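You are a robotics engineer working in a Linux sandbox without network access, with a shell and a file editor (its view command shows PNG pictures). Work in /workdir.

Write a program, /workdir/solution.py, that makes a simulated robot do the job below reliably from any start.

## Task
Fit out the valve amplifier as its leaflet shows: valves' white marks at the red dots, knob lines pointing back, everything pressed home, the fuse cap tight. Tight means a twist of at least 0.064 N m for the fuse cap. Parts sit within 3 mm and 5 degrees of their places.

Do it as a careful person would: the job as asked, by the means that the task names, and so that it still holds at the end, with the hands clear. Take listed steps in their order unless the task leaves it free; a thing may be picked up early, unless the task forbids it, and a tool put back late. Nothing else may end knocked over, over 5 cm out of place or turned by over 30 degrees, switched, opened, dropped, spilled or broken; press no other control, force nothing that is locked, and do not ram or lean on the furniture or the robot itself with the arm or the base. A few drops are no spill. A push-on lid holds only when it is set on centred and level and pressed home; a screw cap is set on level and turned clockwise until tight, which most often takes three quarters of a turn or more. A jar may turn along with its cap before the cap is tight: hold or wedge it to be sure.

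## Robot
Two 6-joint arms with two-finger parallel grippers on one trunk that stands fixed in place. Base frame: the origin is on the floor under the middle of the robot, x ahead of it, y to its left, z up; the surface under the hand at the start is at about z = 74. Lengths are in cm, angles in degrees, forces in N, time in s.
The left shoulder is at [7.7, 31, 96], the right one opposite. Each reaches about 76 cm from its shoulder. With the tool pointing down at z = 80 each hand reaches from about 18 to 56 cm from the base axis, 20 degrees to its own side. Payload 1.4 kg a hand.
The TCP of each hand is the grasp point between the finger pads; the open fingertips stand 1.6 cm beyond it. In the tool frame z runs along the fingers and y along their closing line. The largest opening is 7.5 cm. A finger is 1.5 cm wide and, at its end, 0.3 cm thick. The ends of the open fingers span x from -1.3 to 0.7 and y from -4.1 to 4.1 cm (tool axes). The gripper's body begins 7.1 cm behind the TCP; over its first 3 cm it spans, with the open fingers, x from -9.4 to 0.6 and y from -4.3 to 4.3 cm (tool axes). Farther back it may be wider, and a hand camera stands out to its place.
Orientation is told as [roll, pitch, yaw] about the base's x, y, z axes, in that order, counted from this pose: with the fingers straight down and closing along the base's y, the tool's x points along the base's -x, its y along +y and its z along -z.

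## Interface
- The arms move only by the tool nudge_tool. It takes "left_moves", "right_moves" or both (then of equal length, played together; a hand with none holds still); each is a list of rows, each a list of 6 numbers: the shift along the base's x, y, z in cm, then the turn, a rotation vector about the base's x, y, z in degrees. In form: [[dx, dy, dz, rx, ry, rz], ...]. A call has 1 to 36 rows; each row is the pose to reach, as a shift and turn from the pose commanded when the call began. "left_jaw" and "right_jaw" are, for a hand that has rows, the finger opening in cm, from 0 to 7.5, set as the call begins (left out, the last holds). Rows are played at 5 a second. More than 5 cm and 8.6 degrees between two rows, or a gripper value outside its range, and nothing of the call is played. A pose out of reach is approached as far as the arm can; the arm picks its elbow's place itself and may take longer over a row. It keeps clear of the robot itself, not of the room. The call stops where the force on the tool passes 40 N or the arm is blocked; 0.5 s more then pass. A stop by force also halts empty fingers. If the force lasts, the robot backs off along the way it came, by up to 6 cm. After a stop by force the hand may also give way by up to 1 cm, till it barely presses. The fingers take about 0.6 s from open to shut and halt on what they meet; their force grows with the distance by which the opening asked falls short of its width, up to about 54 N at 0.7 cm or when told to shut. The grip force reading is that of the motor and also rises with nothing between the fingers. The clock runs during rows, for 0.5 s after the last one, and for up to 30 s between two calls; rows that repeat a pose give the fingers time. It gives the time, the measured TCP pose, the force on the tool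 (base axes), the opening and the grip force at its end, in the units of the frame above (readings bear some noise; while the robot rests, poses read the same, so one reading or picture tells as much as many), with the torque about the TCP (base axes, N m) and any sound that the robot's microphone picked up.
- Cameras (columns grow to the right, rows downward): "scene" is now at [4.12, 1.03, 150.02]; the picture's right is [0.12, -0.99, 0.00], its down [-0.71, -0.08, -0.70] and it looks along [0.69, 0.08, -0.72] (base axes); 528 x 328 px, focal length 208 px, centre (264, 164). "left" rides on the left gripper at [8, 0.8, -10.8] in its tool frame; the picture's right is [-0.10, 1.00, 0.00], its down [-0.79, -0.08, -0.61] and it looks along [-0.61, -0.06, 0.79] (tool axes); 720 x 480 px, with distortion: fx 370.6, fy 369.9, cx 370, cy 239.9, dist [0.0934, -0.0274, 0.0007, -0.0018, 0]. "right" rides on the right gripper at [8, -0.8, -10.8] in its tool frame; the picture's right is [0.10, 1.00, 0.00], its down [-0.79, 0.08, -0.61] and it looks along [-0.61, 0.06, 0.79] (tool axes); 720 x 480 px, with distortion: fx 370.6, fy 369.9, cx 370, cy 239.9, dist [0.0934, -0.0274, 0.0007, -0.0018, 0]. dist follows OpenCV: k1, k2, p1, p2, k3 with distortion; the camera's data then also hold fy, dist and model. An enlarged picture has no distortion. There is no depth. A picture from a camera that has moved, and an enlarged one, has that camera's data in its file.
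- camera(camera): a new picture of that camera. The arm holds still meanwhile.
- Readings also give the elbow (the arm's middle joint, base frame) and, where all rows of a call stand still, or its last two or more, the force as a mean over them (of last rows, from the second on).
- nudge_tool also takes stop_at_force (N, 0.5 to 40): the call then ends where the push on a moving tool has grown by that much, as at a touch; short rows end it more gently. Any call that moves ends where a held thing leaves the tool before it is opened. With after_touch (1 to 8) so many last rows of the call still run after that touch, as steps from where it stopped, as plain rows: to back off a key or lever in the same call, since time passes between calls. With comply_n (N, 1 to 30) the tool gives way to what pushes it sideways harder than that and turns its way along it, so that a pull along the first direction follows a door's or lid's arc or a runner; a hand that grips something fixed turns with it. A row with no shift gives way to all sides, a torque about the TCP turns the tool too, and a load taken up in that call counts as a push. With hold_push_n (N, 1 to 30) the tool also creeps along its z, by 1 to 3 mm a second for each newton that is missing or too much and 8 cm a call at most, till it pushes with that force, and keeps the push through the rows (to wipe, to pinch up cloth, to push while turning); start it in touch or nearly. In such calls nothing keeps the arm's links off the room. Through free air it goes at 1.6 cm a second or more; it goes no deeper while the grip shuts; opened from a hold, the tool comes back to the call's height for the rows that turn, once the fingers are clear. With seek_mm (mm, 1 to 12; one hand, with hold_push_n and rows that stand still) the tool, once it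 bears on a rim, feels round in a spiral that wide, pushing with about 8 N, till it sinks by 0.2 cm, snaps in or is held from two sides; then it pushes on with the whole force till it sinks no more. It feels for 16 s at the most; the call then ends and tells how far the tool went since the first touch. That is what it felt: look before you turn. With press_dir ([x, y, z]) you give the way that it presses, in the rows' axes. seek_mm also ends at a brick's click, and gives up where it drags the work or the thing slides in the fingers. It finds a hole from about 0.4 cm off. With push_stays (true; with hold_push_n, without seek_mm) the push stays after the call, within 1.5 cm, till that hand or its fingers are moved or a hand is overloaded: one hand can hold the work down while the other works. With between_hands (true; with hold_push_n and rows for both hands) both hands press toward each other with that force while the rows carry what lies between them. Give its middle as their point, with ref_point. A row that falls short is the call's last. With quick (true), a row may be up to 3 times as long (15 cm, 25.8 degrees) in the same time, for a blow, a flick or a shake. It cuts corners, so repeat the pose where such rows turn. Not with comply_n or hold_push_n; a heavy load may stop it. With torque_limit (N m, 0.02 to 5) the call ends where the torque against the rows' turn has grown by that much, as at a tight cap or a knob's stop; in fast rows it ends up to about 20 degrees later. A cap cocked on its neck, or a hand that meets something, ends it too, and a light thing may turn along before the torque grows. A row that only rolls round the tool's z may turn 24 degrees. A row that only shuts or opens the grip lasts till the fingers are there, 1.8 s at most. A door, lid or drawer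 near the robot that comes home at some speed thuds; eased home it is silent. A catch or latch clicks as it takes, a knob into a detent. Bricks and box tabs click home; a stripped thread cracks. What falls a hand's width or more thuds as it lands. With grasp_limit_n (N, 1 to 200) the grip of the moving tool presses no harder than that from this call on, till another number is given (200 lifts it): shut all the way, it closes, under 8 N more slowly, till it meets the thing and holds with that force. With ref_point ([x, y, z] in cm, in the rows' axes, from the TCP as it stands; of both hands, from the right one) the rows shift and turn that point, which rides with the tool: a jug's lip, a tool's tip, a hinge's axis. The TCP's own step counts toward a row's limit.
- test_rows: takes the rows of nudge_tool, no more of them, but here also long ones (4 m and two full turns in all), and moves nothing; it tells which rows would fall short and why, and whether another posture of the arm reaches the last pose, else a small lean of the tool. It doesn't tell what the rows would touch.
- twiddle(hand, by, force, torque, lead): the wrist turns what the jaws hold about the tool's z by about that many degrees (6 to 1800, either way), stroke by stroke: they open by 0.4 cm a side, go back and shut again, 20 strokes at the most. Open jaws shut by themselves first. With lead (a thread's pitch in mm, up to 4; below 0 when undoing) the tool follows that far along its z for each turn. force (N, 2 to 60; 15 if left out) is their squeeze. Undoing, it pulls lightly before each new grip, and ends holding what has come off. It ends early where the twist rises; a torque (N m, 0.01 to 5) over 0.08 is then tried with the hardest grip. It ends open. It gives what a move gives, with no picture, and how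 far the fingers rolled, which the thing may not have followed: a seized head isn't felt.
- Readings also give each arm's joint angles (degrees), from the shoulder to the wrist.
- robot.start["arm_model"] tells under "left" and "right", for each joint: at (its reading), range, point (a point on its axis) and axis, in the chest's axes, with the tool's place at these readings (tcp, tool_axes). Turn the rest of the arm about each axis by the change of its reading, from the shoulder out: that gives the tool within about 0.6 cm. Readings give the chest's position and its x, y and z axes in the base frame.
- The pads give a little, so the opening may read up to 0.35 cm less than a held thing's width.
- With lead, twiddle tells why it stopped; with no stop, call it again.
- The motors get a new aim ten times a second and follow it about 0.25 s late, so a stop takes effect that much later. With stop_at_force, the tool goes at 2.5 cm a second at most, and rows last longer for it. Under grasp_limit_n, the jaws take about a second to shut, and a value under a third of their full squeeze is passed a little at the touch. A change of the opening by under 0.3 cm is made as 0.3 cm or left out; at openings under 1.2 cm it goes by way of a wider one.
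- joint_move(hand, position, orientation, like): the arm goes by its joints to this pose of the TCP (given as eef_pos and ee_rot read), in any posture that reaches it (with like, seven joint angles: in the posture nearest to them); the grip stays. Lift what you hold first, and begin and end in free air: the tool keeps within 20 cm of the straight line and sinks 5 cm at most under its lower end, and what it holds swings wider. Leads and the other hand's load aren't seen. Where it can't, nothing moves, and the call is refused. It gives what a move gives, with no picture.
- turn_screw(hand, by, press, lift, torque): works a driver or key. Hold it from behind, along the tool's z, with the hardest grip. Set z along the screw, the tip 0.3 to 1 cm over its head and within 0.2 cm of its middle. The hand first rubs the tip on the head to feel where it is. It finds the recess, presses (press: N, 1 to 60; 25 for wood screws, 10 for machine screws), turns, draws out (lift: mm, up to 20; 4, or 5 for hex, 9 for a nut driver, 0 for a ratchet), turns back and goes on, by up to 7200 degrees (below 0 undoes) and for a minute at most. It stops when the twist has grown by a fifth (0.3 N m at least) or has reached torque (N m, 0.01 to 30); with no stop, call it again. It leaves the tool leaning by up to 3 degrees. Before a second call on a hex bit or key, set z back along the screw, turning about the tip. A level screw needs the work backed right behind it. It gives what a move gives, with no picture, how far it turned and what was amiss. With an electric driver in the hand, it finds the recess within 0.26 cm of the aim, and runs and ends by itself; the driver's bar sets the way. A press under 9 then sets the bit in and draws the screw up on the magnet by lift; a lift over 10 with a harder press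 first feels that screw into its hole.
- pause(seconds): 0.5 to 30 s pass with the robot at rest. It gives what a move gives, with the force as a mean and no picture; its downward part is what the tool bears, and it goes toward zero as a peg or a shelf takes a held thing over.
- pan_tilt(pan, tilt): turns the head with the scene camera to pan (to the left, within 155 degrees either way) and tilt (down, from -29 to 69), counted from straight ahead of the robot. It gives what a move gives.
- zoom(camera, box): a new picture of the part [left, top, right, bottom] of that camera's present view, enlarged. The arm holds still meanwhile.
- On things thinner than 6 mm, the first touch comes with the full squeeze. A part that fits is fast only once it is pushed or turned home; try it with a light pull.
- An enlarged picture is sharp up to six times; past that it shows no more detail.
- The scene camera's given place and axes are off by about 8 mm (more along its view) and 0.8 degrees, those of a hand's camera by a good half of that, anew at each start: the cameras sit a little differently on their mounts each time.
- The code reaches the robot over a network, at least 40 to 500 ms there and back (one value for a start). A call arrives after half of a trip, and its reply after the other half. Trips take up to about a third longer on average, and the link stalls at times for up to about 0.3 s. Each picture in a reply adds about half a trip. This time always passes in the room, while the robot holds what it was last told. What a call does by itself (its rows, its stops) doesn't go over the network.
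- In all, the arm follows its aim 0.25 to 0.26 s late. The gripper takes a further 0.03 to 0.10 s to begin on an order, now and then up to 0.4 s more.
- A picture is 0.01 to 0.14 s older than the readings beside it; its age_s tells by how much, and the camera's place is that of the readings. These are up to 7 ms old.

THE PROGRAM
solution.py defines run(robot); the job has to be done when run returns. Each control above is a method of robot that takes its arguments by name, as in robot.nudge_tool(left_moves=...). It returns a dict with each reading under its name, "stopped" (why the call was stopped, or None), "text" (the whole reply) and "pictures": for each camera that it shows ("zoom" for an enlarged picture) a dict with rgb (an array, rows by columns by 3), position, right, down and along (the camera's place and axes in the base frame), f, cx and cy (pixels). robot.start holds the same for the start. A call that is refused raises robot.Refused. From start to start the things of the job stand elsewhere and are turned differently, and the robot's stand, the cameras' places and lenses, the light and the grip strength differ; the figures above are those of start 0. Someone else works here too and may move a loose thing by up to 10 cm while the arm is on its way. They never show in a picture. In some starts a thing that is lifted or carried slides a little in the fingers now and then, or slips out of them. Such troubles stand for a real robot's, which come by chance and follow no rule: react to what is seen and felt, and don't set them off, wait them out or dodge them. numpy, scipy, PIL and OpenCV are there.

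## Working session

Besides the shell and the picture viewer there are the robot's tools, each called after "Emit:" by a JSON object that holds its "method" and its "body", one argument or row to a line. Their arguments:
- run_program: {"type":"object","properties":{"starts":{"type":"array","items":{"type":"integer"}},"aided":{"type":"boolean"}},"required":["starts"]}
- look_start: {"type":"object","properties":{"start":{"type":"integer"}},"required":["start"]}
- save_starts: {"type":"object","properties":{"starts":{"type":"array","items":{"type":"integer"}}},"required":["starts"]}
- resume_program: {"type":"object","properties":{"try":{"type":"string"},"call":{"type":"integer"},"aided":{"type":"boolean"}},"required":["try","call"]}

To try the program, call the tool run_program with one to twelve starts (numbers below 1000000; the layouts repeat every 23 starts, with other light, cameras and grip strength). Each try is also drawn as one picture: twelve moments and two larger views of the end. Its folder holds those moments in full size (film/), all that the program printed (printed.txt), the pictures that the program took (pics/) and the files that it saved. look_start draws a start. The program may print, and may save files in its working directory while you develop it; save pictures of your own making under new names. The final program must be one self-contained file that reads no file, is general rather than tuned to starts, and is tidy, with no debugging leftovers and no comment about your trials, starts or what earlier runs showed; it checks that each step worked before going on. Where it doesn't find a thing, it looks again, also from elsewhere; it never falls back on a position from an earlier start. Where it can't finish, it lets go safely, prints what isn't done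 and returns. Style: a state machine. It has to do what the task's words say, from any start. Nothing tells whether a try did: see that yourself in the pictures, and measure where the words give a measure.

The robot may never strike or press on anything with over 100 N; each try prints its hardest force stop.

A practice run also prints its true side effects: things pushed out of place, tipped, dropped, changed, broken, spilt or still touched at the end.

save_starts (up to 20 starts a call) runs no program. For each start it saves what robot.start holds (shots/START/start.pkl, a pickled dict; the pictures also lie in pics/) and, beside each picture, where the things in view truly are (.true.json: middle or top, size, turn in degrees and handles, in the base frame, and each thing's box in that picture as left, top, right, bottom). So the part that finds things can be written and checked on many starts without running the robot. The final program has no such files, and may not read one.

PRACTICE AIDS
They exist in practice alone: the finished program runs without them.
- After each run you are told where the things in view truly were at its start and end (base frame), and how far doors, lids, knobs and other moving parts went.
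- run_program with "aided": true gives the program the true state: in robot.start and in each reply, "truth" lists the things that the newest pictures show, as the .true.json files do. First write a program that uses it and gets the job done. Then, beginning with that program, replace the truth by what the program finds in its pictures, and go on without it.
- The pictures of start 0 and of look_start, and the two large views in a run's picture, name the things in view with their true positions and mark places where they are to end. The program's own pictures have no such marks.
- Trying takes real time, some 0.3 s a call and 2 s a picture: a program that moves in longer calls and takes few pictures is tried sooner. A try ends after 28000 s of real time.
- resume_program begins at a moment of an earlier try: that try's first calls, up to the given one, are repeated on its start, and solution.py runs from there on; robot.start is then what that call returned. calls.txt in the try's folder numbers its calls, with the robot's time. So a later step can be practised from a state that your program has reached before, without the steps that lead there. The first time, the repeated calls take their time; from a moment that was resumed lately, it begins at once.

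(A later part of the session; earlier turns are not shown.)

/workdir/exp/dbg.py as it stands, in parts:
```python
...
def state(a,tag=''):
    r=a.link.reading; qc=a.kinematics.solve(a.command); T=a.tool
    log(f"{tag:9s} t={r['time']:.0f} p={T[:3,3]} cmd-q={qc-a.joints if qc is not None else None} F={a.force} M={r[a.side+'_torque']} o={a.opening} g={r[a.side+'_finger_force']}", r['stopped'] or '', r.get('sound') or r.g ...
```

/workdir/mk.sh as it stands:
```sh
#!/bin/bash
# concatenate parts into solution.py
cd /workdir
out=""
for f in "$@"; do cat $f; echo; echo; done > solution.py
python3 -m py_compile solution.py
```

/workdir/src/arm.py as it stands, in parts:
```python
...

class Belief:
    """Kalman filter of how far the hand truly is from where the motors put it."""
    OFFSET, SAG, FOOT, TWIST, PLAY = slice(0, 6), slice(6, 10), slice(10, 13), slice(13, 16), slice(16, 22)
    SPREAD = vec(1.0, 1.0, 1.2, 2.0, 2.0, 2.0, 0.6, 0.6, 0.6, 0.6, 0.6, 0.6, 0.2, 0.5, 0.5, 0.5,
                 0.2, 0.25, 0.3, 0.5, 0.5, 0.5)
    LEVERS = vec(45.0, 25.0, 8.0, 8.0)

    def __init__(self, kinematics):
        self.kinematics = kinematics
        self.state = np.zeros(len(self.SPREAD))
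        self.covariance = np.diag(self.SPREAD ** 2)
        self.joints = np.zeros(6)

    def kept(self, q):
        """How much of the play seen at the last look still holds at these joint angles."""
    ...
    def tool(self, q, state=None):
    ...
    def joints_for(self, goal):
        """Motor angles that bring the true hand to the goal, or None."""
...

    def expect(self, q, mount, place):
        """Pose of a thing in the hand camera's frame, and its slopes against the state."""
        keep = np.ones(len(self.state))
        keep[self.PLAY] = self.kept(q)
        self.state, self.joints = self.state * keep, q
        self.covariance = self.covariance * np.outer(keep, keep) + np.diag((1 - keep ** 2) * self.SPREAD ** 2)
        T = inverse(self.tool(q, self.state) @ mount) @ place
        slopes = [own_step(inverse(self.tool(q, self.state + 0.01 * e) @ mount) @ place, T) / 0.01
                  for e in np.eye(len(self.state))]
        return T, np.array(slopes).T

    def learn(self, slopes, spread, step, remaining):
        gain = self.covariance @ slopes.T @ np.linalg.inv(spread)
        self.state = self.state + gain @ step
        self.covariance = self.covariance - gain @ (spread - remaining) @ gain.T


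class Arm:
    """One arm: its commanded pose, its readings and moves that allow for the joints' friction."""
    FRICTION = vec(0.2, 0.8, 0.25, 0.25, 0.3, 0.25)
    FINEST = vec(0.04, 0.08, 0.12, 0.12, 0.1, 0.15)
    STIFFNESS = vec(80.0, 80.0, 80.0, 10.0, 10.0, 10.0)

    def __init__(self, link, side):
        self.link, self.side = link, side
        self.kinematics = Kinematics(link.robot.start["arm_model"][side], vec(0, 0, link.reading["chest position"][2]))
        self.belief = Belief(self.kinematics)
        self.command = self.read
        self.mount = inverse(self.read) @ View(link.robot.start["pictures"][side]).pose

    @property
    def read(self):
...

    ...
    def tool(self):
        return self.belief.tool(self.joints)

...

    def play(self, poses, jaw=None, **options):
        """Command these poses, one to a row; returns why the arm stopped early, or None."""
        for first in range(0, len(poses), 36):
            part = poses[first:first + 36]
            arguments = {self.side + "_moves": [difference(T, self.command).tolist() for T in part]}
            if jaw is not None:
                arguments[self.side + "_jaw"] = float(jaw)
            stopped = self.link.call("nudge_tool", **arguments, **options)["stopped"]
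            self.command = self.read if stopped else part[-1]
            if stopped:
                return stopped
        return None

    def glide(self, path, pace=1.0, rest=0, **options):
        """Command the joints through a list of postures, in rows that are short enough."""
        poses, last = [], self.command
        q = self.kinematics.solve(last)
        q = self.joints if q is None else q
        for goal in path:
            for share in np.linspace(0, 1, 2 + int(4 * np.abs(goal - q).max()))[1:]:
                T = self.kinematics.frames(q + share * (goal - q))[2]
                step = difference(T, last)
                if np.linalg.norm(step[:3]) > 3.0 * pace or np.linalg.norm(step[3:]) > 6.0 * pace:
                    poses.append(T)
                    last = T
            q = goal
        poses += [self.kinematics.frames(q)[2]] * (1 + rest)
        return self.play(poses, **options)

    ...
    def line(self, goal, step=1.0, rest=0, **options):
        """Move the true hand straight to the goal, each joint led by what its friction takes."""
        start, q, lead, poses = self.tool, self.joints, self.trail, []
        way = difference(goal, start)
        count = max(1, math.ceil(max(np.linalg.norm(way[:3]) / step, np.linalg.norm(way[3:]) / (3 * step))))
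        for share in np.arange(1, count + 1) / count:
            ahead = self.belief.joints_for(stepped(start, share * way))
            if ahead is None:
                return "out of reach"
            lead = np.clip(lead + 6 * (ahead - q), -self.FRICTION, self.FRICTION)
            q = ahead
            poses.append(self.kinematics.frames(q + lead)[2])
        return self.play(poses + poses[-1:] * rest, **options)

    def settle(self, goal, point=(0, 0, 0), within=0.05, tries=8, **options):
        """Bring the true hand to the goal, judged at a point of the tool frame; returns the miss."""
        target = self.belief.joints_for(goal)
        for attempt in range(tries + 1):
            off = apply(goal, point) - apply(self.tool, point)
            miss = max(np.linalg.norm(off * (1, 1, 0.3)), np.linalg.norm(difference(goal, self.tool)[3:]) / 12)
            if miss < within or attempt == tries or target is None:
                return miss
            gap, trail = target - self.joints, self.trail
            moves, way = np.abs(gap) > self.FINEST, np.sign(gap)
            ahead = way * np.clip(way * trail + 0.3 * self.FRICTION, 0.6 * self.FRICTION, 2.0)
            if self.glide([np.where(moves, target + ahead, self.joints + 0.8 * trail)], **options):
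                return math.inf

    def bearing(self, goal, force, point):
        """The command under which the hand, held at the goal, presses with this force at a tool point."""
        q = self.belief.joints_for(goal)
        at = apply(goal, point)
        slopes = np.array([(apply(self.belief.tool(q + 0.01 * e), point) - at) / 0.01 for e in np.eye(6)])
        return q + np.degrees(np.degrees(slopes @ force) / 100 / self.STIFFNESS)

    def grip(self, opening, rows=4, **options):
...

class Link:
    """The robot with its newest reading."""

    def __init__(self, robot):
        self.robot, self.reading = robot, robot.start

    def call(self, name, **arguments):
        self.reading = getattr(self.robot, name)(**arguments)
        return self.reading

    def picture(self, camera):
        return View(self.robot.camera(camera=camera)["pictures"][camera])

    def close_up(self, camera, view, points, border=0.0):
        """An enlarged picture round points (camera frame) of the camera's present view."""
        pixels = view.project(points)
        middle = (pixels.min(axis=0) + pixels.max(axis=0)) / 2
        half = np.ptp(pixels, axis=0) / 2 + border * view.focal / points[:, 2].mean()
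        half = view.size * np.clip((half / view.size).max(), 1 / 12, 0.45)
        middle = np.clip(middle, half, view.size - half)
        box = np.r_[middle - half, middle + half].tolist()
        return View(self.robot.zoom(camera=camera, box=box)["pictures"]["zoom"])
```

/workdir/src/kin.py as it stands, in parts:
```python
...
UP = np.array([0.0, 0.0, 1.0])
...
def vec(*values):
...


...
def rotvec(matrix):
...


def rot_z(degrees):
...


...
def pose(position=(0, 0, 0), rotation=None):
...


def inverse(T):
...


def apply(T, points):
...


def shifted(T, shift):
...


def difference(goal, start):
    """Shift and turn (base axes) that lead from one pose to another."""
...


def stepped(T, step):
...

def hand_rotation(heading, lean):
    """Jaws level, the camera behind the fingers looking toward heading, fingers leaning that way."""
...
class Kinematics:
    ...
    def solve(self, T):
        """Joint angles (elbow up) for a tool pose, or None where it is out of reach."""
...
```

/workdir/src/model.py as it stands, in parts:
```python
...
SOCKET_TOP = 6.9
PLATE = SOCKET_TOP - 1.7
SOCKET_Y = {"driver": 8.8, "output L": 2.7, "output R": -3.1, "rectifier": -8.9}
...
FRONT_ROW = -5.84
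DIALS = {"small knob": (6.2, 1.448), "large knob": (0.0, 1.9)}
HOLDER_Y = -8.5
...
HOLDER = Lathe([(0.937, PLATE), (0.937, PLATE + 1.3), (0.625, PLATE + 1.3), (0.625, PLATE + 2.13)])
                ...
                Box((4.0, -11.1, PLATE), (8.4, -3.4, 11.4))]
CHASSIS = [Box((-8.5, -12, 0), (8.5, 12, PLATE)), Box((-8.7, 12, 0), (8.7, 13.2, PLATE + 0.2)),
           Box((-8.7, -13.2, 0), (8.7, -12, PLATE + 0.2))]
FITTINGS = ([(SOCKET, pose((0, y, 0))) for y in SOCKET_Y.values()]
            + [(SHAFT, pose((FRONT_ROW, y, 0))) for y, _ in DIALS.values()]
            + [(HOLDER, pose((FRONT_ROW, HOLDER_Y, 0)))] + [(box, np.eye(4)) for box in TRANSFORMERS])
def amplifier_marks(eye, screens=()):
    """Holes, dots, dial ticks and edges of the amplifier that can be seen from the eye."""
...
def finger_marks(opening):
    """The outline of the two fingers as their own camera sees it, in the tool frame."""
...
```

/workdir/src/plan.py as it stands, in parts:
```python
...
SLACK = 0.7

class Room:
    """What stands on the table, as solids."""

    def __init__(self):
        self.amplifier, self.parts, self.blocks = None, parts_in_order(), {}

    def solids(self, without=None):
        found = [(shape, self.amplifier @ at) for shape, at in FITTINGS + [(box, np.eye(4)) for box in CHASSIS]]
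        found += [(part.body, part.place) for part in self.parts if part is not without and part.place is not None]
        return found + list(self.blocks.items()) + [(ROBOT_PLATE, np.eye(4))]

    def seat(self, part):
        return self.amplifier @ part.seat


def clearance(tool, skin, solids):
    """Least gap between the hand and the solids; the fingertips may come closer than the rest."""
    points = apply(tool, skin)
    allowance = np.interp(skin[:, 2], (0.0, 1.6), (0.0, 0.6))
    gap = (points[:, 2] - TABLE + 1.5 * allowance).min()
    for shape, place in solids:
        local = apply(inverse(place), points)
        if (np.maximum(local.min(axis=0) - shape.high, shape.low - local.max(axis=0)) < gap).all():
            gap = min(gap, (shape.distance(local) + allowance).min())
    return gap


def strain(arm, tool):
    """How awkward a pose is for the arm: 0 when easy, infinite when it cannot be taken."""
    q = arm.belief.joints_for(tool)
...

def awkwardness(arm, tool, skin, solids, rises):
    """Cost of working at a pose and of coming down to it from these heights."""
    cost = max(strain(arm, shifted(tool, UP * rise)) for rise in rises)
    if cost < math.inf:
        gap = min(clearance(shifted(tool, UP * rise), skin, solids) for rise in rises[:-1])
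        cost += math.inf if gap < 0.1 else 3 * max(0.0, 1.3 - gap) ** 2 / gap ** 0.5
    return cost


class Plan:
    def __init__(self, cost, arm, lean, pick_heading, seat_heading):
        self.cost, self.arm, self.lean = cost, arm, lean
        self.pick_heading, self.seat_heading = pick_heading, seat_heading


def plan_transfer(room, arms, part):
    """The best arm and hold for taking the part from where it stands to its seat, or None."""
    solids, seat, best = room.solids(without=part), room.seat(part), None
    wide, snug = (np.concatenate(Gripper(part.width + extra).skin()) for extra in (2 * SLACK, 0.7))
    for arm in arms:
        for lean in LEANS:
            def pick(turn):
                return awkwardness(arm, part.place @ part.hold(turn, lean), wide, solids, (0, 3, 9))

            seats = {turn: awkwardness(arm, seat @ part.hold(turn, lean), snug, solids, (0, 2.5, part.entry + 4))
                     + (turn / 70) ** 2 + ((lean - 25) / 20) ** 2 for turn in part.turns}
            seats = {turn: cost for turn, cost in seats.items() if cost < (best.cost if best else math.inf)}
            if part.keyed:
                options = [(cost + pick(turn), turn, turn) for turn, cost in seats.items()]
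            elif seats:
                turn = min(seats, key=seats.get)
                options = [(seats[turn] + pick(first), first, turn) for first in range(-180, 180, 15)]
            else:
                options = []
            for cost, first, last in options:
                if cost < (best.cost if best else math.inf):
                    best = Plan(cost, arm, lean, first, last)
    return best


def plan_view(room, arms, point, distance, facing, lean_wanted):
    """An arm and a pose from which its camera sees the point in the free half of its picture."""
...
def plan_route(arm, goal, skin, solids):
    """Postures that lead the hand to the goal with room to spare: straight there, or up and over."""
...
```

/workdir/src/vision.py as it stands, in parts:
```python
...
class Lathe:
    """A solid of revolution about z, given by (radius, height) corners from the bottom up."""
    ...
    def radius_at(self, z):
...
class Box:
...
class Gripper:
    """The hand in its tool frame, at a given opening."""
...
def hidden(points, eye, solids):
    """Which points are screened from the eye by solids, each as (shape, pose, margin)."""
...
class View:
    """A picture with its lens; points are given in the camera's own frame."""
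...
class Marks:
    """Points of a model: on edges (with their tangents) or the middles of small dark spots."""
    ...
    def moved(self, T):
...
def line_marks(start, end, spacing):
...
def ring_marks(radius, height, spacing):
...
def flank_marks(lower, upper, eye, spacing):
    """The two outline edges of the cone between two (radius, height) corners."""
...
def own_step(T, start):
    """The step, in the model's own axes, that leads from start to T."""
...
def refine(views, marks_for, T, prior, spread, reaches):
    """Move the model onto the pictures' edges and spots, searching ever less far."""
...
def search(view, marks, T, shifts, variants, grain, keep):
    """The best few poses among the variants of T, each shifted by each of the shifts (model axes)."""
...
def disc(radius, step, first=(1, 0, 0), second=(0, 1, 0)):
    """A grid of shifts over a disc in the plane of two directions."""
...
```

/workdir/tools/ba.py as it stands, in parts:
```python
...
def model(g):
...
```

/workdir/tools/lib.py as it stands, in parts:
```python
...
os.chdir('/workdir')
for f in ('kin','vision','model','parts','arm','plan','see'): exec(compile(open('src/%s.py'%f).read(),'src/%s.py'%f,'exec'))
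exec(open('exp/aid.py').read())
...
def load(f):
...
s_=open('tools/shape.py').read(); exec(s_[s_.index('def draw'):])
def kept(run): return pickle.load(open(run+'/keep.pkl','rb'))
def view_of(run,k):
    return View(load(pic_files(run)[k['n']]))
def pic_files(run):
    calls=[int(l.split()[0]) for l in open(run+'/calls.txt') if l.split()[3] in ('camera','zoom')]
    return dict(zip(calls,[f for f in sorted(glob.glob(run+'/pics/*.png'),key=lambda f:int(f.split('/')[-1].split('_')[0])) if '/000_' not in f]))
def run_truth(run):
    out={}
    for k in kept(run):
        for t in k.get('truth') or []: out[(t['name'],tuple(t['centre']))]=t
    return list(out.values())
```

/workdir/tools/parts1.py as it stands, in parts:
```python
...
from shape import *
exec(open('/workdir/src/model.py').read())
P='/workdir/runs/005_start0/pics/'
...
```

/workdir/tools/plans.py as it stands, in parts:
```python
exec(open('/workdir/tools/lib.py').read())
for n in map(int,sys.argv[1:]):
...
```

```bash
cd /workdir; cat > src/parts.py <<'E'
class Thing:
    """Something that can be fitted to a picture, by the circles and outlines of its round body."""
    keyed = False        # whether its turn about its axis matters
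    rings = ()           # sharp circular edges, as (radius, height)
    flanks = ()          # sharp outlines, as pairs of (radius, height)
    spacing = 0.12       # distance between marks along an edge
    place = None         # its pose in the base frame, once it is found

    def details(self, eye):
        return Marks()

    def marks(self, eye, screens):
        """The marks that can be seen from the eye (own frame) past the screens."""
        marks = self.details(eye)
        for ring in self.rings:
            marks += ring_marks(*ring, self.spacing)
        for flank in self.flanks:
            marks += flank_marks(*flank, eye, self.spacing)
        return marks[~hidden(marks.points, eye, [(self.opaque, np.eye(4), -0.04)] + screens)]


class Amplifier(Thing):
    name, keyed = "amplifier", True

    def marks(self, eye, screens):
        return amplifier_marks(eye, screens)


class Block(Thing):
    """A wooden block in which parts stand."""
    keyed = True

    def __init__(self, name, depth, width, height):
        self.name = name
        self.body = self.opaque = Box((-depth / 2, -width / 2, 0), (depth / 2, width / 2, height))

    def details(self, eye):
        (x, y, z), marks = self.body.high, Marks()
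        corners = [(x, y), (-x, y), (-x, -y), (x, -y)]
        for first, second in zip(corners, corners[1:] + corners[:1]):
            for start, end in (((*first, 0), (*second, 0)), ((*first, z), (*second, z)), ((*first, 0), (*first, z))):
                marks += line_marks(start, end, x / 10)
        return marks


class Part(Thing):
    """A loose part. Its frame lies in the middle of its underside, x toward the amplifier's back when fitted."""
    stands = 0.0         # height of its frame over the table where it is laid out
    hangs = 0.0          # how far it reaches below its frame
    draw = 0.0           # how far it sticks in the block that holds it
    pad = (-0.3, 0.0, 0.8)
    squeeze = 40.0
    push = 30.0
    turns = range(-90, 91, 10)

    def __init__(self, name, profile, seat, entry, grip_height):
        self.name, self.seat = name, pose(seat)
        self.body = self.opaque = Lathe(profile)
        self.entry, self.grip_height = entry, grip_height
        self.width = 2 * float(self.body.radius_at(grip_height))
        self.fitted = False

    def hold(self, heading, lean):
        """The tool's pose in the part's frame."""
        R = hand_rotation(heading, lean)
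        return pose(vec(0, 0, self.grip_height) - R @ self.pad, R)

    def skin(self):
        r = self.body.radius
        return np.array([(r * math.cos(a), r * math.sin(a), z) for a in np.arange(0, 6.28, 0.785)
                         for z in np.linspace(-self.hangs, self.body.top, 4)])


class Valve(Part):
    keyed, stands, hangs, draw, pad = True, 2.0, 1.4, 1.4, (0.0, 0.0, 0.0)
    turns = range(-50, 51, 10)
    rings = ((1.45, 0.0), (1.392, 2.148))
    flanks = (((1.45, 0.05), (1.45, 2.05)),)

    def __init__(self, name, radius, height, grip_height):
        profile = [(1.45, 0), (1.45, 2.2), (radius, 4.2), (radius, height - 3), (1.5, height - 1.8),
                   (1.45, height - 0.9), (0.7, height)]
        super().__init__(name, profile, (0, SOCKET_Y[name], SOCKET_TOP), 1.4, grip_height)
        self.opaque = Lathe([(1.45, 0), (1.45, 2.1), (0.5, 2.15), (0.5, 3.0), (0.85, 3.0), (0.85, height - 2.4),
                             (1.45, height - 2.4), (1.45, height - 0.9), (0.7, height)])

    def details(self, eye):
        marks = Marks()
        for side in (-1, 1):
            marks += line_marks((-1.458, side * 0.205, 0.25), (-1.458, side * 0.205, 1.9), 0.08)
            pin = vec(-0.6, side * 0.595, 0)
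            marks += flank_marks((0.183, -1.27), (0.183, 0), eye - pin, 0.1).moved(pose(pin))
        for z in (0.189, 1.937):
            marks += line_marks((-1.472, -0.15, z), (-1.472, 0.15, z), 0.08)
        return marks


class Shield(Part):
    pad, spacing = (0.0, 0.0, 0.0), 0.2
    rings = ((2.0, 0.0), (1.97, 9.6), (0.76, 9.6))
    flanks = (((2.0, 0.1), (2.0, 9.4)),)

    def __init__(self):
        super().__init__("shield", [(2.0, 0), (2.0, 9.6)], (0, SOCKET_Y["driver"], PLATE), 9.1, 7.6)


class Fuse(Part):
    stands, draw, squeeze, push, spacing = 0.4, 1.2, 12.0, 6.0, 0.05
    rings = ((0.3, 0.0), (0.3, 0.55), (0.3, 2.65), (0.26, 3.2))
    flanks = (((0.3, 0.03), (0.3, 0.55)), ((0.27, 0.6), (0.27, 2.6)), ((0.3, 2.65), (0.3, 3.15)))

    def __init__(self):
        super().__init__("fuse", [(0.3, 0), (0.3, 3.2)], (FRONT_ROW, HOLDER_Y, HOLDER.top - 1.2),
                         1.2, 2.75)


class Cap(Part):
    rings = ((0.98, 0.0), (0.91, 2.2))
    flanks = (((0.99, 0.05), (0.99, 2.05)),)

    def __init__(self):
        super().__init__("fuse cap", [(1.0, 0), (1.0, 2.2)], (FRONT_ROW, HOLDER_Y, PLATE + 1.3), 1.6, 1.55)


class Knob(Part):
    keyed, spacing = True, 0.1

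    def __init__(self, name, skirt, radius, face):
        profile = [(skirt, 0), (skirt, 0.3), (radius, 0.35), (radius, 1.75), (face, 1.88)]
        super().__init__(name, profile, (FRONT_ROW, DIALS[name][0], PLATE + 0.3), 1.2, 1.45)
        self.face, self.rings = face, ((skirt, 0.0), (face, 1.88))
        self.flanks = (((skirt, 0.02), (skirt, 0.28)), ((radius, 0.5), (radius, 1.7)))

    def details(self, eye):
        return sum((line_marks((0.3, y, 1.9), (self.face - 0.05, y, 1.9), 0.05) for y in (-0.08, 0.08)), Marks())


def parts_in_order():
    return [Valve("rectifier", 1.9, 8.7, 5.0), Valve("output R", 1.9, 9.3, 5.5), Valve("output L", 1.9, 9.3, 5.5),
            Valve("driver", 1.45, 7.4, 5.0), Shield(), Fuse(), Cap(),
            Knob("small knob", 1.05, 0.95, 0.86), Knob("large knob", 1.45, 1.3, 1.18)]


ROBOT_PLATE = Box((-9, -42, 86.5), (16, 42, 89.5))
E
cat > src/see.py <<'E'
# ------------------------------------------------- seeing with a hand camera

def calibrate_mount(arm, view):
    """Find where the hand camera truly sits from the open fingers in its picture."""
    T, marks = inverse(arm.mount), finger_marks(arm.opening)
    depths = [shifted(T, (0, 0, d)) for d in np.arange(-1.6, 1.7, 0.2)]
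    starts = search(view, marks, T, disc(1.6, 0.08, arm.mount[:3, 0], arm.mount[:3, 1]), depths, 0.08, 3)
    fits = [refine([view], lambda _: marks, start, start, (1, 1, 1, 0.4, 0.4, 0.4), (0.2, 0.12, 0.08, 0.05, 0.05))
            for start in starts]
    best = max(fits, key=lambda fit: fit.support)
    if best.support > 0.75:
        arm.mount = inverse(best.T)
    return best.support > 0.75


def marks_past(thing, screens):
    """A function from the thing's pose in the camera's frame to its marks, given screens in that frame."""
    def marks_for(T):
        back = inverse(T)
        return thing.marks(back[:3, 3], [(shape, back @ at, margin) for shape, at, margin in screens])
    return marks_for


def best_fit(views, marks_for, expected, spread, turns):
    """Fit from the expected pose; where that is poor, search as far round it as it is in doubt."""
    doubt = math.sqrt(np.linalg.eigvalsh(spread[:3, :3])[-1])
    fits = [refine(views, marks_for, expected, expected, spread, (0.3, 0.2, 0.12, 0.07, 0.05))]
    if fits[0].support < 0.75:
        grain = float(np.clip(doubt / 3, 0.06, 0.2))
        heights = math.sqrt(spread[2, 2]) * (np.linspace(-1.5, 1.5, 5) if doubt > 0.4 else vec(-1.5, 0, 1.5))
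        variants = [expected @ pose((0, 0, z), rot_z(turn)) for turn in turns for z in heights]
        for start in search(views[0], marks_for(expected), expected, disc(min(3 * doubt + 0.4, 3.5), grain),
                            variants, grain, 3):
            reaches = [reach for reach in (0.5, 0.4, 0.3, 0.2, 0.12, 0.07, 0.05) if reach <= 2.5 * grain + 0.06]
            fits.append(refine(views, marks_for, start, expected, spread, reaches))
    return max(fits, key=lambda fit: fit.support * fit.count ** 0.5)


def sight(arm, views, thing, room):
    """Find a standing thing in the hand camera's pictures; correct the belief about hand and thing by it."""
    expected, slopes = arm.belief.expect(arm.joints, arm.mount, thing)
    spread = slopes @ arm.belief.covariance @ slopes.T
    if thing is room.amplifier:
        spread += np.diag(vec(0.02, 0.02, 0.02, 0.05, 0.05, 0.05) ** 2)
    else:
        ray = 0.008 * inverse(expected)[:3, 3]
        spread += np.diag(vec(0.03, 0.03, 0.03, 1.5, 1.5, 1.0) ** 2) + np.outer(np.r_[ray, 0, 0, 0], np.r_[ray, 0, 0, 0])
    turns = math.sqrt(spread[5, 5]) * np.linspace(-2, 2, 5) if thing.keyed else (0,)
    fit = best_fit(views, marks_past(thing, room.screens(arm, thing)), expected, spread, turns)
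    if fit.support > 0.5:
        arm.belief.learn(slopes, spread, own_step(fit.T, expected), fit.covariance)
    return fit


def spread_in_hand(held, pivot, sigmas):
    """Covariance, in a held part's axes, of shifts and of turns about a pivot given in the tool's axes."""
    R, slopes = held[:3, :3], np.eye(6)
    slopes[:3, 3:] = np.radians(np.cross(np.eye(3), held[:3, 3] - pivot)).T
    slopes = np.vstack([R.T @ slopes[:3], R.T @ slopes[3:]]) * sigmas
    return slopes @ slopes.T


def sight_held(arm, views, part, room):
    """Find how the part sits between the fingers."""
    expected = inverse(arm.mount) @ arm.held
    spread = spread_in_hand(arm.held, vec(*part.pad), vec(0.25, 0.08, 0.25, 1.5, 2.5, 1.5))
    fit = best_fit(views, marks_past(part, room.screens(arm, part)), expected, spread, (-4, 0, 4) if part.keyed else (0,))
    if fit.support > 0.5:
        arm.held = arm.mount @ fit.T
    return fit
E
python3 - <<'E'
import re
s=open('/workdir/src/arm.py').read()
s=s.replace('''    OFFSET, SAG, FOOT, TWIST, PLAY = slice(0, 6), slice(6, 10), slice(10, 13), slice(13, 16), slice(16, 22)
    SPREAD = vec(1.0, 1.0, 1.2, 2.0, 2.0, 2.0, 0.6, 0.6, 0.6, 0.6, 0.6, 0.6, 0.2, 0.5, 0.5, 0.5,
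                 0.2, 0.25, 0.3, 0.5, 0.5, 0.5)''','''    OFFSET, SAG, FOOT, TWIST = slice(0, 6), slice(6, 10), slice(10, 13), slice(13, 16)
    PLAY, TARGET = slice(16, 22), slice(22, 26)
    SPREAD = vec(1.0, 1.0, 1.2, 2.0, 2.0, 2.0, 0.6, 0.6, 0.6, 0.6, 0.6, 0.6, 0.2, 0.5, 0.5, 0.5,
                 0.2, 0.25, 0.3, 0.5, 0.5, 0.5, 0.0, 0.0, 0.0, 0.0)''')
s=s.replace('''        self.joints = np.zeros(6)

''','''        self.joints, self.target = np.zeros(6), None

    def aim_at(self, thing, doubt=1.0, turn=8.0):
        """From now on the place of this thing is estimated along with the hand's."""
        self.target = thing
        self.covariance[self.TARGET] = self.covariance[:, self.TARGET] = 0.0
        self.covariance[self.TARGET, self.TARGET] = np.diag(vec(doubt, doubt, 0.05, turn) ** 2)

    def place(self, thing, state):
        if thing is not self.target:
            return thing.place
        x, y, z, turn = state[self.TARGET]
        return stepped(thing.place, vec(x, y, z, 0, 0, turn))

''')
s=s.replace('''    def expect(self, q, mount, place):''','''    def expect(self, q, mount, thing):''')
s=s.replace('''        T = inverse(self.tool(q, self.state) @ mount) @ place
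        slopes = [own_step(inverse(self.tool(q, self.state + 0.01 * e) @ mount) @ place, T) / 0.01
                  for e in np.eye(len(self.state))]
        return T, np.array(slopes).T
''','''
        def seen(state):
            return inverse(self.tool(q, state) @ mount) @ self.place(thing, state)

        T = seen(self.state)
        return T, np.array([own_step(seen(self.state + 0.01 * e), T) / 0.01 for e in np.eye(len(self.state))]).T
''')
s=s.replace('''(spread - remaining) @ gain.T
''','''(spread - remaining) @ gain.T
        if self.target is not None:
            self.target.place = self.place(self.target, self.state)
        self.state[self.TARGET] = 0.0
''')
s=s.replace('''        self.mount = inverse(self.read) @ View(link.robot.start["pictures"][side]).pose
''','''        self.lens = View(link.robot.start["pictures"][side])
        self.mount = inverse(self.read) @ self.lens.pose
        self.resting = self.joints
        self.held = None
''')
old=s[s.index('    def settle('):s.index('    def bearing(')]
new='''    def settle(self, goal, point=(0, 0, 0), within=0.05, tries=6):
        """Bring the true hand to the goal, judged at a point of the tool frame; returns the miss.

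        The large joints stick and slip, so the last millimetres are left to the wrist."""
        weights = vec(1, 1, 0.25, 0.06, 0.06, 0.06)
        for attempt in range(tries + 1):
            q, trail = self.joints, self.trail
            off = np.r_[apply(goal, point) - apply(self.tool, point), difference(goal, self.tool)[3:]]
            miss = np.linalg.norm(off * weights)
            if miss < within or attempt == tries:
                return miss
            slopes = self.belief.slopes(q, point) * weights[:, None]
            gap = np.r_[0, 0, 0, np.linalg.lstsq(slopes[:, 3:], off * weights, rcond=None)[0]]
            if np.linalg.norm(off * weights - slopes @ gap) > max(0.8 * within, 0.012 * (attempt + 4)):
                gap = np.linalg.lstsq(slopes, off * weights, rcond=0.002)[0]
            moves, way = np.abs(gap) > self.FINEST, np.sign(gap)
            if not moves.any():
                return miss
            ahead = way * np.clip(way * trail + 0.3 * self.FRICTION, 0.6 * self.FRICTION, 2.0)
            self.glide([q + np.where(moves, gap + ahead, 0.8 * trail)])

'''
s=s.replace(old,new)
s=s.replace('''        q = self.belief.joints_for(goal)
        at = apply(goal, point)
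        slopes = np.array([(apply(self.belief.tool(q + 0.01 * e), point) - at) / 0.01 for e in np.eye(6)])
        return q + np.degrees(np.degrees(slopes @ force) / 100 / self.STIFFNESS)
''','''        q = self.belief.joints_for(goal)
        return q + np.degrees(np.degrees(force @ self.belief.slopes(q, point)[:3]) / 100 / self.STIFFNESS)
''')
s=s.replace('''    def expect(self''','''    def slopes(self, q, point):
        """Shift of a tool point and turn of the true hand for a degree at each joint."""
        at = pose(point)
        return np.array([difference(self.tool(q + 0.01 * e) @ at, self.tool(q) @ at) / 0.01 for e in np.eye(6)]).T

    def expect(self''')
s=s.replace("FINEST = vec(0.04, 0.08, 0.12, 0.12, 0.1, 0.15)","FINEST = vec(0.04, 0.08, 0.12, 0.06, 0.06, 0.12)")
open('/workdir/src/arm.py','w').write(s)
E
```

```text
(no output)
```

```bash
cd /workdir; python3 - <<'E'
s=open('src/see.py').read()
old=s[s.index('def marks_past'):s.index('def best_fit')]
new='''def marks_past(thing, expected, arm, room):
    """A function from the thing's pose in the camera's frame to the marks that nothing hides."""
    back = inverse(arm.tool @ arm.mount @ expected)
    screens = [(shape, back @ at, margin) for shape, at, margin in room.screens(thing)]

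    def marks_for(T):
        hand = (Gripper(arm.opening), inverse(arm.mount @ T), 0.04 if thing in room.parts else 0.15)
        return thing.marks(inverse(T)[:3, 3], screens + [hand])

    return marks_for


'''
s=s.replace(old,new).replace('marks_past(thing, room.screens(arm, thing))','marks_past(thing, expected, arm, room)').replace('marks_past(part, room.screens(arm, part))','marks_past(part, expected, arm, room)')
open('src/see.py','w').write(s)

s=open('src/plan.py').read()
old=s[s.index('class Room'):s.index('def clearance')]
new='''class Room:
    """What stands on the table, as far as it has been found."""

    def __init__(self):
        self.amplifier, self.parts = Amplifier(), parts_in_order()
        self.blocks = [Block("valve block", 12.5, 12.5, 2.0), Block("fuse block", 3.6, 5.0, 1.6)]

    def furniture(self, without=None):
        """The amplifier's and the blocks' solids."""
        found = [(block.body, block.place) for block in self.blocks if block is not without and block.place is not None]
        if without is not self.amplifier:
            found += [(shape, self.amplifier.place @ at) for shape, at in FITTINGS + CHASSIS]
        return found

    def loose(self, without=None):
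        return [(part.body, part.place) for part in self.parts if part is not without and part.place is not None]

    def solids(self, without=None):
        return self.furniture(without) + self.loose(without) + [(ROBOT_PLATE, np.eye(4))]

    def screens(self, thing):
        """What may hide a thing, each with the margin by which it does."""
        return [(*solid, -0.06) for solid in self.furniture(thing)] + [(*solid, 0.08) for solid in self.loose(thing)]

    def seat(self, part):
        return self.amplifier.place @ part.seat


'''
s=s.replace(old,new)
old=s[s.index('def awkwardness'):s.index('class Plan')]
new='''def awkwardness(arm, tool, skin, solids, close, clear):
    """Cost of working at a pose, which is left by the shifts close, past things, and clear, in the open."""
    cost = max(strain(arm, shifted(tool, shift)) for shift in [0, *close, *clear])
    if cost < math.inf:
        gap = min(clearance(shifted(tool, shift), skin, solids) for shift in [0, *close])
        cost += math.inf if gap < 0.1 else 3 * max(0.0, 1.3 - gap) ** 2 / gap ** 0.5
    return cost


'''
s=s.replace(old,new)
s=s.replace('''                return awkwardness(arm, part.place @ part.hold(turn, lean), wide, solids, (0, 3, 9))
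''','''                tool = part.place @ part.hold(turn, lean)
                back = -tool[:3, 2]
                return awkwardness(arm, tool, wide, solids, (3 * UP, 3 * back, 7 * back), (8 * UP, 11 * back))
''')
s=s.replace('''snug, solids, (0, 2.5, part.entry + 4))''','''snug, solids, [2.5 * UP], [(part.gates[0] + 4) * UP])''')
open('src/plan.py','w').write(s)

s=open('src/model.py').read()
old=s[s.index('CHASSIS = '):s.index('FITTINGS = ')]
s=s.replace(old,'''CHASSIS = [(box, np.eye(4)) for box in (Box((-8.5, -12, 0), (8.5, 12, PLATE)), Box((-8.7, 12, 0), (8.7, 13.2, PLATE + 0.2)),
                                        Box((-8.7, -13.2, 0), (8.7, -12, PLATE + 0.2)))]
''')
open('src/model.py','w').write(s)

s=open('src/parts.py').read()
s=s.replace("seat, entry, grip_height):","seat, gates, grip_height):").replace("self.entry, self.grip_height = entry, grip_height","self.gates, self.grip_height = gates, grip_height")
s=s.replace("SOCKET_TOP), 1.4, grip_height","SOCKET_TOP), (1.4,), grip_height").replace("PLATE), 9.1, 7.6)","PLATE), (9.1, 1.7), 7.6)").replace("1.2, 2.75)","(1.2,), 2.75)").replace("1.6, 1.55)","(1.6,), 1.55)").replace("0.3), 1.2, 1.45)","0.3), (1.2,), 1.45)")
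open('src/parts.py','w').write(s)

s=open('src/arm.py').read()
s=s.replace('''class Belief:''','''class Trouble(Exception):
    """A step did not go as it should."""


class Belief:''',1)
old=s[s.index('    def play('):s.index('    def glide(')]
new='''    def play(self, poses, jaw=None, **options):
        """Command these poses, one to a row."""
        for first in range(0, len(poses), 36):
            part = poses[first:first + 36]
            arguments = {self.side + "_moves": [difference(T, self.command).tolist() for T in part]}
            if jaw is not None:
                arguments[self.side + "_jaw"] = float(jaw)
            stopped = self.link.call("nudge_tool", **arguments, **options)["stopped"]
            self.command = self.read if stopped else part[-1]
            if stopped:
                raise Trouble(f"the {self.side} arm stopped: {stopped}")

'''
s=s.replace(old,new)
s=s.replace('        return self.play(poses, **options)','        self.play(poses, **options)').replace('        return self.play(poses + poses[-1:] * rest','        self.play(poses + poses[-1:] * rest').replace('                return "out of reach"','                raise Trouble("a pose is out of reach")')
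old=s[s.index('    def bearing('):s.index('class Link')]
new='''    def bear(self, goal, force, point):
        """Command the joints so that the hand, if held at the goal, presses down with this force at a tool point."""
        q = self.belief.joints_for(goal)
        if q is None:
            raise Trouble("a pose is out of reach")
        torque = -force * np.degrees(self.belief.slopes(q, point)[2]) / 100
        self.glide([q + np.degrees(torque / self.STIFFNESS)], pace=0.25, rest=2)

    def relax(self):
        """Take the push off whatever the hand touches."""
        for _ in range(2):
            self.glide([self.joints], pace=0.5, rest=1)

    def grip(self, opening, rows=4, **options):
        self.play([self.command] * rows, jaw=opening, **options)

    def picture(self):
        return self.link.picture(self.side)

    def close_up(self, points, border):
        """An enlarged picture round points of the base frame."""
        return self.link.close_up(self.side, self.lens, apply(inverse(self.tool @ self.mount), points), border)


'''
s=s.replace(old,new)
open('src/arm.py','w').write(s)
E
cat > src/job.py <<'E'
# ----------------------------------------------------------------- the job

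class Job:
    """The state machine: each state is a method that returns the next one."""

    def __init__(self, robot):
        self.link = Link(robot)
        self.arms = [Arm(self.link, side) for side in ("left", "right")]
        self.room = Room()
        self.oriented = set()
        self.part = self.arm = self.plan = None
        self.gate = self.misses = 0

    def run(self, state):
        while state is not None:
            state = state()

    # ---- moves and looks that the states share

    def travel(self, arm, goal, jaw=None):
        skin = np.concatenate(Gripper(max(arm.opening, jaw or 0)).skin())
        carried = self.part if arm.held is not None else None
        if carried is not None:
            skin = np.r_[skin, apply(arm.held, carried.skin())]
        route = plan_route(arm, goal, skin, self.room.solids(without=carried))
        if route is None:
            raise Trouble("there is no free way")
        arm.glide(route, rest=1, jaw=jaw)

    def park(self, arm):
        """Swing the arm aside, away from the amplifier."""
        x, y, _ = self.room.amplifier.place[:3, 3] - arm.kinematics.foot
        heading = math.degrees(math.atan2(y, x)) + (65 if arm.side == "left" else -65)
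        goal = arm.belief.tool(np.r_[arm.kinematics.side * heading, arm.resting[1:]])
        if np.linalg.norm(difference(goal, arm.tool)[:3]) > 6:
            self.travel(arm, goal)

    def take_up(self, arm):
        """Make this the working arm; on first use it looks at the amplifier to learn where its hand truly is."""
        self.arm = arm
        self.park(self.arms[arm is self.arms[0]])
        if arm not in self.oriented:
            amplifier = self.room.amplifier
            facing = rotvec(amplifier.place[:3, :3])[2]
            for distance, lean in ((34, 10), (22, 25)):
                _, goal = plan_view(self.room, [arm], apply(amplifier.place, (-3, 0, PLATE)), distance, facing, lean)
                self.travel(arm, goal)
                if sight(arm, [arm.picture()], amplifier, self.room).support > 0.5:
                    self.oriented.add(arm)
            if arm not in self.oriented:
                raise Trouble("the hand camera does not find the amplifier")

    def grasp_pose(self, back=0.0):
        return self.part.place @ self.part.hold(self.plan.pick_heading, self.plan.lean) @ pose((0, 0, -back))

    def seat_pose(self, height, turn=0.0):
        """The tool's pose that holds the part this high over its seat."""
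        return self.room.seat(self.part) @ pose((0, 0, height), rot_z(turn)) @ inverse(self.arm.held)

    def offset(self):
        """Shift and turn of the held part from its seat."""
        return own_step(self.arm.tool @ self.arm.held, self.room.seat(self.part))

    def look_at_part(self):
        arm, part = self.arm, self.part
        views = [arm.picture()]
        sight(arm, views, self.room.amplifier, self.room)
        return sight(arm, views, part, self.room).support > 0.5

    def look_at_seat(self, closely):
        """Measure the amplifier and the held part in one picture."""
        arm, part = self.arm, self.part
        part.place = arm.tool @ arm.held
        views = [arm.picture()]
        if closely:
            views.append(arm.close_up(apply(part.place, [(0, 0, -part.hangs), (0, 0, min(part.body.top, 3.2))]), 1.5))
        found = sight(arm, views[:1], self.room.amplifier, self.room).support > 0.5
        if closely:
            found &= sight_held(arm, views[1:], part, self.room).support > 0.5
        return found

    # ---- states

    def choose(self):
        self.part = next((part for part in self.room.parts if not part.fitted), None)
        return self.finish if self.part is None else self.approach

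    def approach(self):
        self.plan = plan_transfer(self.room, self.arms, self.part)
        if self.plan is None:
            raise Trouble("no hold reaches both the part and its seat")
        self.take_up(self.plan.arm)
        self.travel(self.arm, self.grasp_pose(self.part.standoff + 3), jaw=self.part.width + 2 * SLACK)
        self.arm.belief.aim_at(self.part)
        if not self.look_at_part():
            raise Trouble("the part is not where it was")
        return self.reach

    def reach(self):
        arm = self.arm
        for back, within in ((0.6 * self.part.standoff, 0.2), (0.0, 0.1)):
            arm.line(self.grasp_pose(back), step=0.8)
            arm.settle(self.grasp_pose(back), self.part.pad, within)
            if not self.look_at_part():
                raise Trouble("the part is not where it was")
        arm.settle(self.grasp_pose(), self.part.pad, 0.1)
        return self.grasp

    def grasp(self):
        arm, part = self.arm, self.part
        arm.grip(0, rows=8, grasp_limit_n=part.squeeze)
        if not -0.45 < arm.opening - part.width < 0.25:
            raise Trouble("the fingers did not close on the part")
        arm.belief.aim_at(None)
        arm.held = inverse(arm.tool) @ part.place @ pose(rotation=rot_z(self.plan.pick_heading - self.plan.seat_heading))
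        arm.held[1, 3] -= apply(arm.held, (0, 0, part.grip_height))[1]
        return self.lift

    def lift(self):
        arm, start = self.arm, self.arm.tool
        arm.line(shifted(start, UP * (self.part.draw + 1.0)), step=0.3)
        arm.line(shifted(start, UP * 5.0))
        self.gate = self.misses = 0
        return self.carry

    def carry(self):
        self.travel(self.arm, self.seat_pose(self.part.gates[0] + 3.0))
        self.look_at_seat(closely=True)
        return self.align

    def align(self):
        arm, part = self.arm, self.part
        height, tip = part.gates[self.gate] + 0.5, (0, 0, -part.hangs)
        arm.line(self.seat_pose(height), step=0.6)
        for closely in (True, False, False, False):
            arm.settle(self.seat_pose(height), apply(arm.held, tip), 0.06)
            seen = self.look_at_seat(closely)
            if seen and np.linalg.norm(apply(inverse(self.room.seat(part)) @ arm.tool @ arm.held, tip)[:2]) < 0.08:
                break
        if self.gate + 1 < len(part.gates):
            self.gate += 1
            return self.align
        return self.insert

    def insert(self):
        arm, part = self.arm, self.part
        gate, point = part.gates[-1], arm.held[:3, 3]
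        arm.line(self.seat_pose(gate - 0.3), step=0.25)
        for force in (2.0, 4.0, 6.0):
            arm.bear(self.seat_pose(gate - 0.6), force, point)
            if self.offset()[2] < gate - 0.55:
                return self.press
        self.misses += 1
        arm.relax()
        if self.misses > 3:
            raise Trouble("the part does not go in")
        return self.align

    def press(self):
        arm, part = self.arm, self.part
        for force in np.linspace(6.0, part.push, 1 + int((part.push - 6) / 4)):
            arm.bear(self.seat_pose(0.2), force, arm.held[:3, 3])
            if self.link.heard("snap"):
                break
        arm.relax()
        return self.release

    def release(self):
        arm, part = self.arm, self.part
        self.look_at_seat(closely=True)
        part.place = arm.tool @ arm.held
        arm.grip(part.width + 0.8)
        arm.held = None
        self.look_at_seat_free()
        arm.line(shifted(arm.tool, UP * (part.body.top - part.grip_height + 3.0)), step=0.8)
        self.look_at_seat_free()
        part.fitted = True
        return self.choose

    def look_at_seat_free(self):
        pass

    def finish(self):
        for arm in self.arms:
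            self.park(arm)
E
python3 - <<'E'
s=open('/workdir/src/parts.py').read()
s=s.replace("        self.fitted = False\n","        self.standoff = self.body.top - grip_height + 3.5\n        self.fitted = False\n")
open('/workdir/src/parts.py','w').write(s)
s=open('/workdir/src/arm.py').read()
s=s.replace('''    def picture(self, camera):''','''    def heard(self, sound):
        return any(line.startswith("heard") and sound in line for line in self.reading["text"].split("\\n"))

    def picture(self, camera):''')
open('/workdir/src/arm.py','w').write(s)
E
cat > exp/aid.py <<'E'
TRUE_NAME={'rectifier':'red rectifier valve','output R':'black output valve','output L':'black output valve','driver':'small driver valve','shield':'valve shield','fuse':'glass fuse','fuse cap':'fuse cap','small knob':'small knob','large knob':'large knob'}
CENTRE={'rectifier':3.65,'output R':3.95,'output L':3.95,'driver':3.0,'shield':4.8,'fuse':1.6,'fuse cap':1.1,'small knob':.94,'large knob':.94}
def true_pose(part,t): return pose(vec(*t['centre'])-UP*CENTRE[part.name],rot_z(t['yaw']+90))
def room_from_truth(room,things,amp=None):
    by=lambda n:[t for t in things if t['name']==n]
    flat=lambda t:pose((t['centre'][0],t['centre'][1],74),rot_z(t['yaw']+90))
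    room.amplifier.place=(flat(by('valve amplifier')[0]) if by('valve amplifier') else amp)@pose((-.2,.1,0))
    for b in room.blocks:
        if by(b.name): b.place=flat(by(b.name)[0])
    for p in room.parts:
        c=by(TRUE_NAME[p.name])
        if p.name=='fuse' and not c: c=[dict(t,centre=list(t['centre'][:2])+[76.0]) for t in by('fuse block')]
        if p.name.startswith('output'):
            c=sorted(c,key=lambda t:apply(inverse(room.amplifier.place),t['centre'])[0])[p.name=='output L':]
        if c: p.place=true_pose(p,c[0]); p.place[2,3]=74+p.stands
def amp_of(n):
    n%=23
    return pose((36.8,39.6,74),rot_z(45)) if n in (10,13,18) else pose((39.6,-36.8,74),rot_z(-45)) if n in (11,14,21) else pose((54,2,74))
E
cat > exp/dbg.py <<'E'
import pickle, time, traceback, copy, base64
np.set_printoptions(precision=2,suppress=True,linewidth=220)
LOGF=open('log.txt','w'); KEEPF=open('keep.pkl','wb'); JOB=[None]; LAST={}
def log(*a): print(*a,file=LOGF,flush=True)
def keep(**k): pickle.dump(k,KEEPF); KEEPF.flush()
def ncall(): return JOB[0].link.robot._n-1
def truth_of(part):
    j=JOB[0]; c=[t for t in j.link.reading.get('truth') or [] if part is not None and t['name']==TRUE_NAME.get(part.name,part.name)]
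    at=(j.arm.tool@j.arm.held)[:3,3] if j.arm is not None and j.arm.held is not None and part is j.part else part.place[:3,3] if part is not None and part.place is not None else 0
    return min(c,key=lambda t:np.linalg.norm(vec(*t['centre'])-at)) if c else None
def tstr(t): return '' if t is None else 'T%s/%g/%g'%(tuple(t['centre']),t['yaw']+90,t['tilt'])
def snapshot(j):
    robot=j.link.robot; reading=j.link.reading; j.link.robot=j.link.reading=None; rgb=[a.lens.rgb for a in j.arms]
    for a in j.arms: a.lens.rgb=None
    b=pickle.dumps(dict(j.__dict__)) if False else freeze(j)
    j.link.robot,j.link.reading=robot,reading
    for a,r in zip(j.arms,rgb): a.lens.rgb=r
    return b
class _P(pickle.Pickler):
    def persistent_id(s,o): return o.__name__ if isinstance(o,type) and globals().get(o.__name__) is o and o.__module__ not in ('builtins','collections') and not o.__module__.startswith(('numpy','scipy')) else None
class _U(pickle.Unpickler):
    def persistent_load(s,n): return globals()[n]
def freeze(o):
    import io; f=io.BytesIO(); _P(f,4).dump(o); return f.getvalue()
def thaw(b):
    import io; return _U(io.BytesIO(b)).load()
_call=Link.call
def call(s,name,**k):
    r=_call(s,name,**k); j=JOB[0]; a=j.arm if j else None
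    extra=[l for l in r['text'].split('\n') if l.startswith('heard')]
    if a is not None and (j.verbose or extra or r['stopped']):
        rows=k.get(a.side+'_moves'); cmd=stepped(a.command,np.array(rows[-1])) if rows else a.command; qc=a.kinematics.solve(cmd)
        where='off=%s'%j.offset()[[0,1,2,3,4,5]] if a.held is not None else 'p=%s'%a.tool[:3,3]
        log(f"   #{ncall()} {name[:5]}{len(rows or [])} t={r['time']:.0f} {where} tr={None if qc is None else qc-a.joints} Fz={a.force[2]:.0f} Mz={r[a.side+'_torque'][2]} o={a.opening}/{r[a.side+'_finger_force']}",tstr(truth_of(j.part)),r['stopped'] or '',*extra)
    return r
Link.call=call
_vinit=View.__init__
def vinit(s,p): _vinit(s,p); s.n=ncall() if JOB[0] else -1
View.__init__=vinit
def _wrap(f,kind):
    def g(arm,views,thing,room,*a,**k):
        j=JOB[0]; before=arm.tool; held=arm.held; place=thing.place; t=time.process_time(); snap=snapshot(j)
        fit=f(arm,views,thing,room,*a,**k)
        keep(kind=kind,name=thing.name,ns=[v.n for v in views],side=arm.side,job=snap,reading={k:v for k,v in j.link.reading.items() if k not in('pictures',)},T=fit.T,support=fit.support,count=fit.count)
        more=''
        if kind=='held': more='dheld=%s'%own_step(arm.held,held)
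        elif thing is not room.amplifier: more='at=%s %.0f d=%s %s'%(thing.place[:3,3],rotvec(thing.place[:3,:3])[2],difference(thing.place,place)[[0,1,2,5]],tstr(truth_of(thing)))
        if fit.count>8 or thing is not room.amplifier: log(f'  #{views[-1].n} {kind} {thing.name} {fit.support:.2f}/{fit.count} dtool={difference(arm.tool,before)}',more,'off=%s'%j.offset() if arm.held is not None else '','%.1fs'%(time.process_time()-t))
        return fit
    return g
sight=_wrap(sight,'sight'); sight_held=_wrap(sight_held,'held')
def drive(j,state,until=None):
    JOB[0]=j
    try:
        while state is not None:
            p=j.plan
            log(f"[{ncall()}] {state.__name__} {j.part and j.part.name} t={j.link.reading['time']:.0f} cpu={time.process_time():.0f}",(p.arm.side,p.lean,p.pick_heading,p.seat_heading,round(p.cost,1)) if state.__name__=='reach' else '')
            keep(kind='state',name=state.__name__,part=j.part and j.part.name,n=ncall(),job=snapshot(j))
            if until and until(j,state): return state
            state=state()
    except Exception: log(traceback.format_exc()); print(traceback.format_exc()[-600:])
def resumed(robot,blob):
    j=thaw(base64.b64decode(blob)); j.link.robot,j.link.reading=robot,robot.start; JOB[0]=j; return j
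Job.verbose=True
E
cat > exp/f1.py <<'E'
def run(robot):
    j=Job(robot); JOB[0]=j
    for a in j.arms: log(calibrate_mount(a,a.lens),a.mount[:3,3])
    pan=robot.start['head pan, tilt'][0]
    room_from_truth(j.room,robot.start['truth'],amp_of(10 if pan>22 else 11 if pan<-22 else 0))
    drive(j,j.choose,lambda j,s:s.__name__=='insert' and j.part.name=='fuse cap')
E
cat > b.sh <<'E'
#!/bin/bash
cd /workdir; ./mk.sh src/{kin,vision,model,parts,arm,plan,see,job}.py exp/{aid,dbg}.py "$@"
E
chmod +x b.sh; ./b.sh exp/f1.py
python3 - <<'E'
s=open('/workdir/tools/lib.py').read()
s=s.replace("'plan','see')","'plan','see','job')")
s=s.replace('''def kept(run): return pickle.load(open(run+'/keep.pkl','rb'))''','''def kept(run):
    f=open(run+'/keep.pkl','rb'); out=[]
    while True:
        try: out.append(pickle.load(f))
        except EOFError: break
    return out[0] if len(out)==1 and isinstance(out[0],list) else out
class _U(pickle.Unpickler):
    def persistent_load(s,n): return globals()[n]
def job_of(k):
    import io; j=_U(io.BytesIO(k['job'])).load(); j.link.reading=k.get('reading'); return j
def views_of(run,k):
    f=pic_files(run); return [View(load(f[n])) for n in k['ns']]''')
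open('/workdir/tools/lib.py','w').write(s)
E
timeout 500 python3 tools/plans.py 0 2 10 11
```

```text
0 rec:R30/20/20=0.8 out:R35/0/0=1.9 out:R45/0/0=3.3 dri:R50/10/10=4.6 shi:L35/15/-10=1.6 fus:L30/0/-20=1.4 fus:L30/15/-20=1.2 sma:R35/10/10=1.3 lar:R35/10/10=1.0 10s
2 rec:R30/20/20=0.8 out:R35/0/0=1.9 out:R45/0/0=3.1 dri:R50/10/10=4.8 shi:L40/0/-10=1.7 fus:L30/15/-20=1.4 fus:R35/30/10=1.1 sma:R40/30/30=1.7 lar:L50/-60/-60=5.0 10s
10 rec:L35/-10/-10=1.1 out:L30/-20/-20=1.3 out:L40/0/0=2.5 dri:L35/-50/-50=2.2 shi:L25/-15/0=1.0 fus:L25/-30/-10=1.0 fus? sma:L35/10/10=2.1 lar:NONE 8s
11 rec:R20/0/0=0.7 out:R10/30/30=2.5 out? dri? shi:R35/15/0=1.7 fus:R25/-15/0=1.2 fus:R25/60/0=0.9 sma:R45/40/40=3.7 lar:R30/0/0=1.3 9s
```

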